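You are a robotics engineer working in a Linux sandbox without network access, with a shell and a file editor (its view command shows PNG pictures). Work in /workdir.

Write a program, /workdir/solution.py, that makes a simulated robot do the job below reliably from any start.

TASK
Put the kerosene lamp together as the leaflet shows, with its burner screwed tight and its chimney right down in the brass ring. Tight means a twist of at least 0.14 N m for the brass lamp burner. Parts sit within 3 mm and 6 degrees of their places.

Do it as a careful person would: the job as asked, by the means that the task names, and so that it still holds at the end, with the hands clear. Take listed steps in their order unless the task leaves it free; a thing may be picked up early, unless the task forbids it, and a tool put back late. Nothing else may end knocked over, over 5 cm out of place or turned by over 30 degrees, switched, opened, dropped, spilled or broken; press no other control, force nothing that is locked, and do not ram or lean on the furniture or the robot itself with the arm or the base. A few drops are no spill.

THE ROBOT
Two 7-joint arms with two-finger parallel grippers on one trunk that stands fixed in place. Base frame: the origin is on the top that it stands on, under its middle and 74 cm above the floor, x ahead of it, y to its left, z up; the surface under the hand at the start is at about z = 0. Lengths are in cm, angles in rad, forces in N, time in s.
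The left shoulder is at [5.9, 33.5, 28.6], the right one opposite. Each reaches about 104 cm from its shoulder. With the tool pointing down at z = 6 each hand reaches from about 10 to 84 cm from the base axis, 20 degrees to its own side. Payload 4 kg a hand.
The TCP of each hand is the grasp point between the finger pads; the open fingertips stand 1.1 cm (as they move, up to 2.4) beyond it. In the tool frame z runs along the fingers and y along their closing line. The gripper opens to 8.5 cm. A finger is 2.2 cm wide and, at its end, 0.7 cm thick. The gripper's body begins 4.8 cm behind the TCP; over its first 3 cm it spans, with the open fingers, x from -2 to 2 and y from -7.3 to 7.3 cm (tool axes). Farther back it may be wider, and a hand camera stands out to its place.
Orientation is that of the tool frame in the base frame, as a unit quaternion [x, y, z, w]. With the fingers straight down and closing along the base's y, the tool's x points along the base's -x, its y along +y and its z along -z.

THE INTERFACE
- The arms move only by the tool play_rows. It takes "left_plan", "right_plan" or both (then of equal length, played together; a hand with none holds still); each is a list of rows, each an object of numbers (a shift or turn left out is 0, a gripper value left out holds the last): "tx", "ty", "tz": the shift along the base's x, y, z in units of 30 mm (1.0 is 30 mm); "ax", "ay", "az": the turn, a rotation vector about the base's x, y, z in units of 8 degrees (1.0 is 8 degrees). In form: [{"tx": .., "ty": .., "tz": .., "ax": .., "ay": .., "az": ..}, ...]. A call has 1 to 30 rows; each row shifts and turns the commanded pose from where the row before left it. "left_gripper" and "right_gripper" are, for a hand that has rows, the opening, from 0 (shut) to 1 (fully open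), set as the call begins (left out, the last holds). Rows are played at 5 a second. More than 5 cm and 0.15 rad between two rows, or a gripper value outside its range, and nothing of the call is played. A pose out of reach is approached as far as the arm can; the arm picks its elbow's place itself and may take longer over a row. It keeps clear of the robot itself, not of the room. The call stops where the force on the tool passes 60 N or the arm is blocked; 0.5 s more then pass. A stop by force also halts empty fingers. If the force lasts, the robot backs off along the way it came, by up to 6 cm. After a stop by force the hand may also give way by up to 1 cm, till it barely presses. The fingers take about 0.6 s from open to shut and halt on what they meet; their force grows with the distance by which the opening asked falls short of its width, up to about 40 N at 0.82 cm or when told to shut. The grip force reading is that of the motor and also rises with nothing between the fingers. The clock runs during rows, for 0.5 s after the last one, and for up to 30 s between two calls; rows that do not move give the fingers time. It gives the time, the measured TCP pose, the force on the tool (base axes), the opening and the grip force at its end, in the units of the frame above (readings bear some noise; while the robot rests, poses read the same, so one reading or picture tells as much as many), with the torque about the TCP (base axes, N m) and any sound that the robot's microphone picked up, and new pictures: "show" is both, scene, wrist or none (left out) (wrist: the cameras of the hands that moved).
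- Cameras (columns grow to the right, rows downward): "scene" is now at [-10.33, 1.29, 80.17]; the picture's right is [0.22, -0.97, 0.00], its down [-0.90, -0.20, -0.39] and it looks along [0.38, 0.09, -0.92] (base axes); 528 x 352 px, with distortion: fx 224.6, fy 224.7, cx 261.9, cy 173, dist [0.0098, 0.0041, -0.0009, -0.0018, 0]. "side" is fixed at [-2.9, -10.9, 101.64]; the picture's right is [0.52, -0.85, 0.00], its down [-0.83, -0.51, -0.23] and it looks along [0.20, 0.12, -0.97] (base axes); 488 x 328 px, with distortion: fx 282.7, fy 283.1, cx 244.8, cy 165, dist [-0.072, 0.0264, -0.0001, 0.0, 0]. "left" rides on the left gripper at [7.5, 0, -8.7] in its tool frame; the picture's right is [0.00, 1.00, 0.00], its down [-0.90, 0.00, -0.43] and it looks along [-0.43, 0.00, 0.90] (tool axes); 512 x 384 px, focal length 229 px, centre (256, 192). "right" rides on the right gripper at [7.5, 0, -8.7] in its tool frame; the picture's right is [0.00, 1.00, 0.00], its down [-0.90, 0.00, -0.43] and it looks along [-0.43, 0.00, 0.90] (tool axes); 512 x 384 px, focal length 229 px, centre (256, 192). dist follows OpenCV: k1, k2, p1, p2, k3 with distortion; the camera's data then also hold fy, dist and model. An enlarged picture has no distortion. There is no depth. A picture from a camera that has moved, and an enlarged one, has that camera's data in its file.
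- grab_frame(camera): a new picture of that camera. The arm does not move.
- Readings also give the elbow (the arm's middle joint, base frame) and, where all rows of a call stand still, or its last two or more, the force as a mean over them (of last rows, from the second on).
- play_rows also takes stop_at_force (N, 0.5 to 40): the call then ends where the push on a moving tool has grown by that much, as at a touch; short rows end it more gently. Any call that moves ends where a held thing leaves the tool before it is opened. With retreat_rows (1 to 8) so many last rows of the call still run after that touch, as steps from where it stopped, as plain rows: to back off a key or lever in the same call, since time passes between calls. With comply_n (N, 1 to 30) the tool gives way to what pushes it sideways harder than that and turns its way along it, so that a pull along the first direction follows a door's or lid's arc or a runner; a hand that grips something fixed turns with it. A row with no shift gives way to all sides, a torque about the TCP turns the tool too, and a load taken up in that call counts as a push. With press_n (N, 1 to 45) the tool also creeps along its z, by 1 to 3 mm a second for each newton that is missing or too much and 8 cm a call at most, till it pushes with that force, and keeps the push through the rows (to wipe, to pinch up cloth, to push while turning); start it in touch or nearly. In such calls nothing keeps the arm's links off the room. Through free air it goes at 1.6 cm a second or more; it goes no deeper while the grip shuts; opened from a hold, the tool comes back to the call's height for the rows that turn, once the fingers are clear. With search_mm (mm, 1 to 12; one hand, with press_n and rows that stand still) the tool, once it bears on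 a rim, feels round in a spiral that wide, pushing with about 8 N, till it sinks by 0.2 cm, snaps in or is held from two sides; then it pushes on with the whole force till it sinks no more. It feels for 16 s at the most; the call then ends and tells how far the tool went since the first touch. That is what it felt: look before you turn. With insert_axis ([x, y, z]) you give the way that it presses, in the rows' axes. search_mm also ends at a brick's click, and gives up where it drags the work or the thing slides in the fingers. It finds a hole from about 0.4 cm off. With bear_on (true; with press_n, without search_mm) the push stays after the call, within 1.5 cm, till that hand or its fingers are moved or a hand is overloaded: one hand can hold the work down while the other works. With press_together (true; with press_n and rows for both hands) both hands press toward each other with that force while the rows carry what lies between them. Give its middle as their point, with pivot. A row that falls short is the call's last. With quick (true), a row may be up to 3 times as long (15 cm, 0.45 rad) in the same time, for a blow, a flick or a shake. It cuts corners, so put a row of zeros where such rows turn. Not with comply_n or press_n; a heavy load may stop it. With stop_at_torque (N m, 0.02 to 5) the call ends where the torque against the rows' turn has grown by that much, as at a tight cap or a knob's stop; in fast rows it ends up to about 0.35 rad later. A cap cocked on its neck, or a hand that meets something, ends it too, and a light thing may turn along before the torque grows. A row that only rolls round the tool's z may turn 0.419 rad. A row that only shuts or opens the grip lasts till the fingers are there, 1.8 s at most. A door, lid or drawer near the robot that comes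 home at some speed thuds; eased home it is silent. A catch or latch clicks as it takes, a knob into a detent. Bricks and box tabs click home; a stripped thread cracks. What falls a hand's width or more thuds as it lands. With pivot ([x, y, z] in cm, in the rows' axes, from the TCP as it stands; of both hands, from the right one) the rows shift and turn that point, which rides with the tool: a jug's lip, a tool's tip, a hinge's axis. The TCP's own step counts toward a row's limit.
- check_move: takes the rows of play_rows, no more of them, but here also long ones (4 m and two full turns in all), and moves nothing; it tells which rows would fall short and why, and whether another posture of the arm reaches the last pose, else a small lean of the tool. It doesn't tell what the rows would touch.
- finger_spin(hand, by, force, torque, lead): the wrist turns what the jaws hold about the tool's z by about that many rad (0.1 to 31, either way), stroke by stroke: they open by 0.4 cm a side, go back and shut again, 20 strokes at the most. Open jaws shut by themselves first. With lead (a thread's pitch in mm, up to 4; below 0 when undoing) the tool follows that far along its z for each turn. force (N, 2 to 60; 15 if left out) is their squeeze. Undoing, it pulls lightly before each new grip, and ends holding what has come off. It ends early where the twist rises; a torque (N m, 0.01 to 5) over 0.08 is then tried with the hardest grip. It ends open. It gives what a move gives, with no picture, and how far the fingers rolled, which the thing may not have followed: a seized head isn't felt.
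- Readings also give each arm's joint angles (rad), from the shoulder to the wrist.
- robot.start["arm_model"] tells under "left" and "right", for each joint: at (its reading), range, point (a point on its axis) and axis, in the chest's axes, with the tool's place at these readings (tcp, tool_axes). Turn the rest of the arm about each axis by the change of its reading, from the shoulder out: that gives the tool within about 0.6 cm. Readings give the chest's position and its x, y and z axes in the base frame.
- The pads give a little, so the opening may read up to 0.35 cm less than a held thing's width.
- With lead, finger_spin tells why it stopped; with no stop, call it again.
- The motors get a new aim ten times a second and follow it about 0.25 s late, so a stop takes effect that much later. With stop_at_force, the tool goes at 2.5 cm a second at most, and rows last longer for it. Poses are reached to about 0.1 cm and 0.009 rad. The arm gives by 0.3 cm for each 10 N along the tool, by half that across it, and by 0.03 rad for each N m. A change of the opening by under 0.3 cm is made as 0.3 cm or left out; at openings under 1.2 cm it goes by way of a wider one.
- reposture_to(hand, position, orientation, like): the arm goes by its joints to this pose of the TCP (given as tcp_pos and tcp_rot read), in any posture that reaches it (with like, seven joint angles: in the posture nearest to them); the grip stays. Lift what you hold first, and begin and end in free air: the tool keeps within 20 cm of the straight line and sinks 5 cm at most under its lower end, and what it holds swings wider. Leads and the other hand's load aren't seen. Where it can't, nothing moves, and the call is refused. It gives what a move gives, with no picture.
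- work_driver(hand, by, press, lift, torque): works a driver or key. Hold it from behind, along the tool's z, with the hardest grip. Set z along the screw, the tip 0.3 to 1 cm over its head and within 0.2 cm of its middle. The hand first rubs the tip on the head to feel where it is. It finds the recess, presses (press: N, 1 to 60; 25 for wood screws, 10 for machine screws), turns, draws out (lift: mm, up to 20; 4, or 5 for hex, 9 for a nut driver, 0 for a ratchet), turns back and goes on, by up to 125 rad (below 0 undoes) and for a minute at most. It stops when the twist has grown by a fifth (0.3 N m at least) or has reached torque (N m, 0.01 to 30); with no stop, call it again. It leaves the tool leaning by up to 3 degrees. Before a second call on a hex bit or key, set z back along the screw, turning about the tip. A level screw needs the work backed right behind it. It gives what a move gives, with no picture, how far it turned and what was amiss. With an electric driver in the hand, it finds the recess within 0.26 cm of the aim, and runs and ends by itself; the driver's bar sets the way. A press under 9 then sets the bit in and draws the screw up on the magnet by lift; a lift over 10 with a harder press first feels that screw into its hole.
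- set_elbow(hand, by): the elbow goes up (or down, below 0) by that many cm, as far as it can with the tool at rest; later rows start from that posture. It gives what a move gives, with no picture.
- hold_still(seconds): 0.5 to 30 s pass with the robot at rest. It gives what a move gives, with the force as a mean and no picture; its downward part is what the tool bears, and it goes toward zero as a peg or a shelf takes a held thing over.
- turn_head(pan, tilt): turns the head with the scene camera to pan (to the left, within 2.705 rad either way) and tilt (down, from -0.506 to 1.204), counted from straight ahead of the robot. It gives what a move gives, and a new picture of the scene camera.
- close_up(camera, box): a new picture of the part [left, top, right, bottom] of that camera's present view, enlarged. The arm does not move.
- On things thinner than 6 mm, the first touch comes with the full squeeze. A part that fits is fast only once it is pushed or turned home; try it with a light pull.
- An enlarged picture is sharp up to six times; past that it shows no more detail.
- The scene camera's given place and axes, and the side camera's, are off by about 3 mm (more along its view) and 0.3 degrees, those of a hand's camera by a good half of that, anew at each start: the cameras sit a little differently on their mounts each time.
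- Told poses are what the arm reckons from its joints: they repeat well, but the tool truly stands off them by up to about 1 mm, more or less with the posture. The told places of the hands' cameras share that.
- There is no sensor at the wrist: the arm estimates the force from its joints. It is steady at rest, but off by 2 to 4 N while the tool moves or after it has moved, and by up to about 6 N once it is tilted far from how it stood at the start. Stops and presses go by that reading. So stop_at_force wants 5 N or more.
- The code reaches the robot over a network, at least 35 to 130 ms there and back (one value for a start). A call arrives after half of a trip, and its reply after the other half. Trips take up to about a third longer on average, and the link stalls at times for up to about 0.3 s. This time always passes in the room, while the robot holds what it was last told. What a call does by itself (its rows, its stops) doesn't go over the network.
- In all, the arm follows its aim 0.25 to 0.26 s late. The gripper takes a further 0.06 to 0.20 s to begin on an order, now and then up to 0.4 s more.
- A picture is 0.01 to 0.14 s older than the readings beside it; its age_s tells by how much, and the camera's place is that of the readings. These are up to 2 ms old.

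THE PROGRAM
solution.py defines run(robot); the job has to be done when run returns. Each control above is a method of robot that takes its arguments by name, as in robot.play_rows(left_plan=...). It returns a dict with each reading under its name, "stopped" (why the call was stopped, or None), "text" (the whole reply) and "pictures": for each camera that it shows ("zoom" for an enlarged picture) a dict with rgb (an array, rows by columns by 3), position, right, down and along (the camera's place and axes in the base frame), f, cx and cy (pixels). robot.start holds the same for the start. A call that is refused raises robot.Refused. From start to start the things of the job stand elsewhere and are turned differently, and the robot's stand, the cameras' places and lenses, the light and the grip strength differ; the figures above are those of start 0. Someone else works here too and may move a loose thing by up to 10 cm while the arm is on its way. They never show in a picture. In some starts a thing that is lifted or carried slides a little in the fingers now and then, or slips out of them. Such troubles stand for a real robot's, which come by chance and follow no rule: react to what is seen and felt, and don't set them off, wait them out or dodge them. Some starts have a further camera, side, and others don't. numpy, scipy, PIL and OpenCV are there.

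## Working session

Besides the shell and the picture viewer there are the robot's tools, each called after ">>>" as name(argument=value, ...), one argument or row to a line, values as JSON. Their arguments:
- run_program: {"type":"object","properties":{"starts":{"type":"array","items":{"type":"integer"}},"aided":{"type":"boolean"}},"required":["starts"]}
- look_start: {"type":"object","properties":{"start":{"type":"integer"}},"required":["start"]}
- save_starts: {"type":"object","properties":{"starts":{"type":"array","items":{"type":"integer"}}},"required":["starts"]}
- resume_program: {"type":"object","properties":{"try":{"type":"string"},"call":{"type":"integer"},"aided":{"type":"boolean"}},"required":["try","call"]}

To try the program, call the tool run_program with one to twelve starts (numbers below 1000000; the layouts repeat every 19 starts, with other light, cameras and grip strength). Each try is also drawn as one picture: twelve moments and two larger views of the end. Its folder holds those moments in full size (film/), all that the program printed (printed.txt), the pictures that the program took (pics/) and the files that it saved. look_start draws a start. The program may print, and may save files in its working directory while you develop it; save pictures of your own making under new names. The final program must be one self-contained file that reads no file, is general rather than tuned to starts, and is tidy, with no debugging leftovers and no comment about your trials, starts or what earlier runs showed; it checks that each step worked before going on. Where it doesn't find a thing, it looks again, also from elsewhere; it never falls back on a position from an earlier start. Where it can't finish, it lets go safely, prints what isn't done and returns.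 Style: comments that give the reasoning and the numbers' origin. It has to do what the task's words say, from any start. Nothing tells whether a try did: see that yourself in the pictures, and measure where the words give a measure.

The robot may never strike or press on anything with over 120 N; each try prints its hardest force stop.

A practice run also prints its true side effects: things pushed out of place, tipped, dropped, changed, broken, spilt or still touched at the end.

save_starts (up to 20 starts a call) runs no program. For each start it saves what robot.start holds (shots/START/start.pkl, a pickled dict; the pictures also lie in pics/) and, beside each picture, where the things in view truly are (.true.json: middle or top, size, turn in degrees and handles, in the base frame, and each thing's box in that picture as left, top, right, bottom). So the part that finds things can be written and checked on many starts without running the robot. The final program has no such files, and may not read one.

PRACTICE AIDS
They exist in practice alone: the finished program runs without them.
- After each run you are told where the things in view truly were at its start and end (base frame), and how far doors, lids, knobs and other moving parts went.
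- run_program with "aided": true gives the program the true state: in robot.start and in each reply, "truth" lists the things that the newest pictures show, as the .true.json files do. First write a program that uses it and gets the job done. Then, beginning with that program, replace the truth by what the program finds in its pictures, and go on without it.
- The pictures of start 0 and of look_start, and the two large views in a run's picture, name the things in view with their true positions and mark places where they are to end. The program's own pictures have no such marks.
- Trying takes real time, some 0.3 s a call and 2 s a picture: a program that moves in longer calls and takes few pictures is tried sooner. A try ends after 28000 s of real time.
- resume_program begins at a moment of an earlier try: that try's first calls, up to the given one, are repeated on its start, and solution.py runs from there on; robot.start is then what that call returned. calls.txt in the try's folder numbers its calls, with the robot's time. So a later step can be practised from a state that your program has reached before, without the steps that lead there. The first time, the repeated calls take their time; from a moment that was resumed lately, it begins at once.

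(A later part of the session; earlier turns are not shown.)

View /workdir/runs/033_start76/film.png

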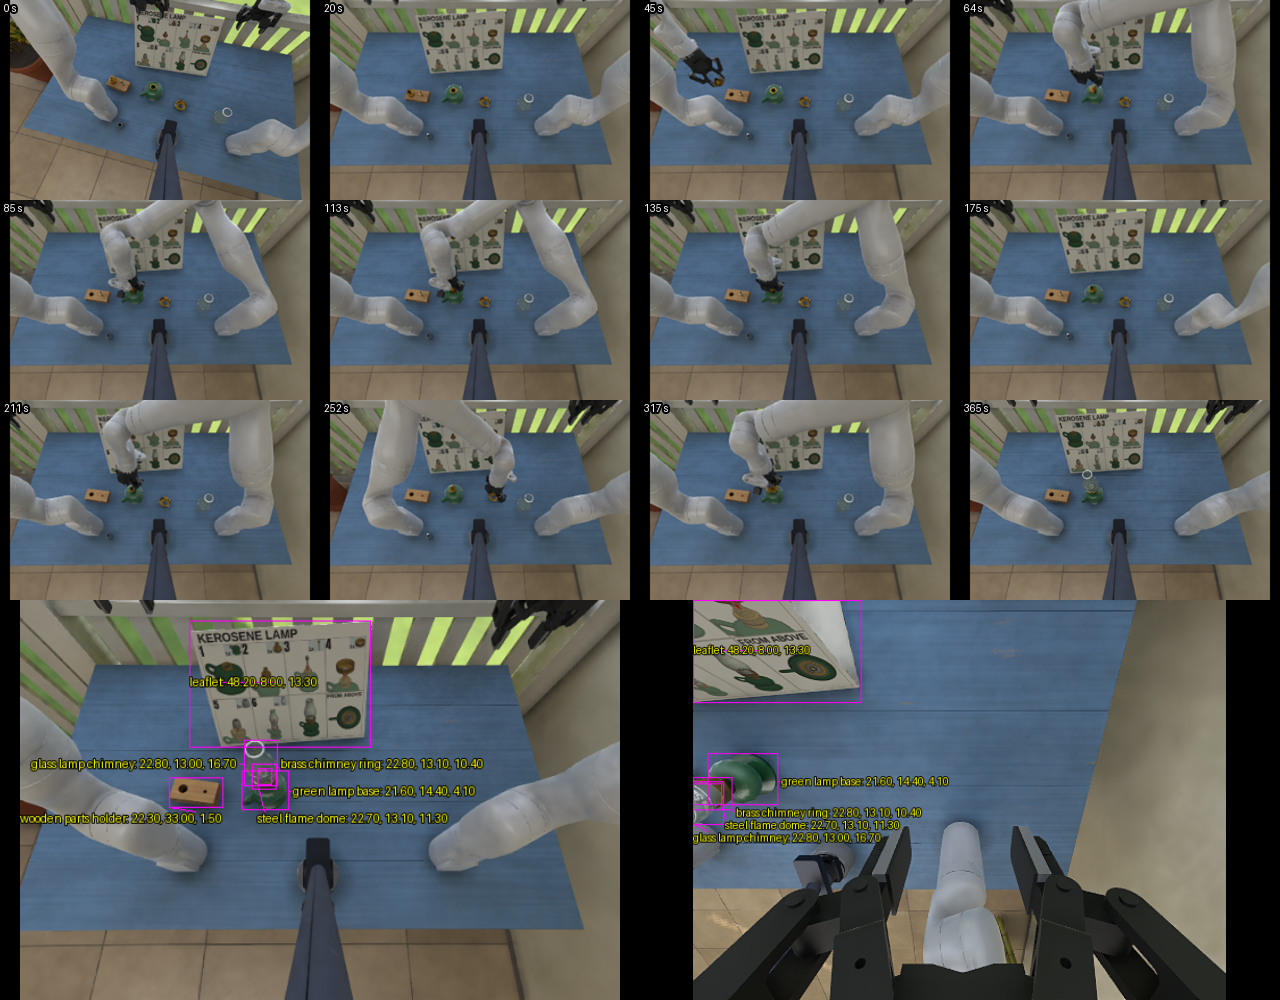

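View /workdir/runs/033_start77/film.png

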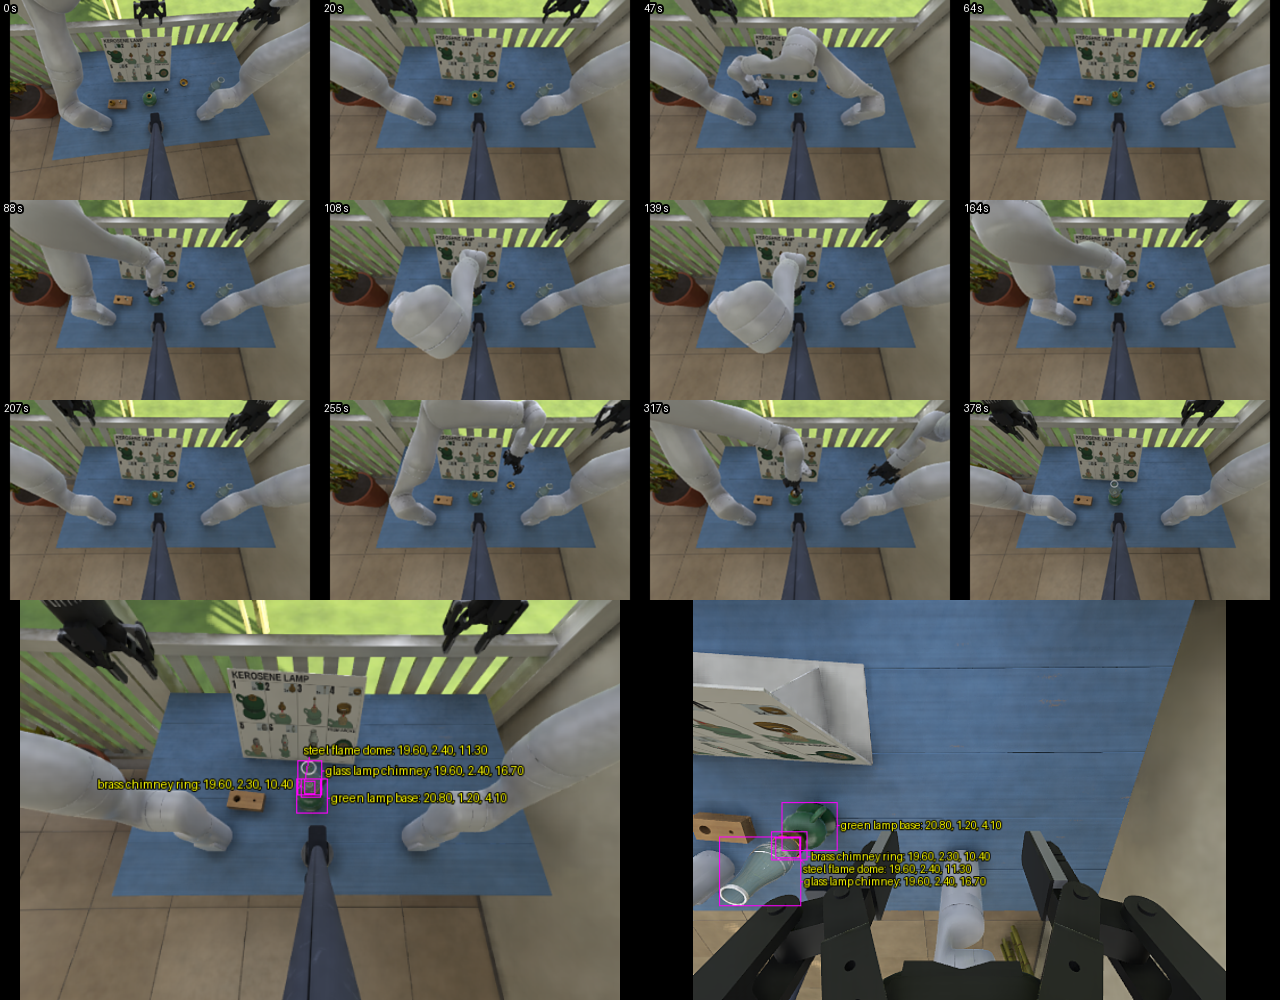

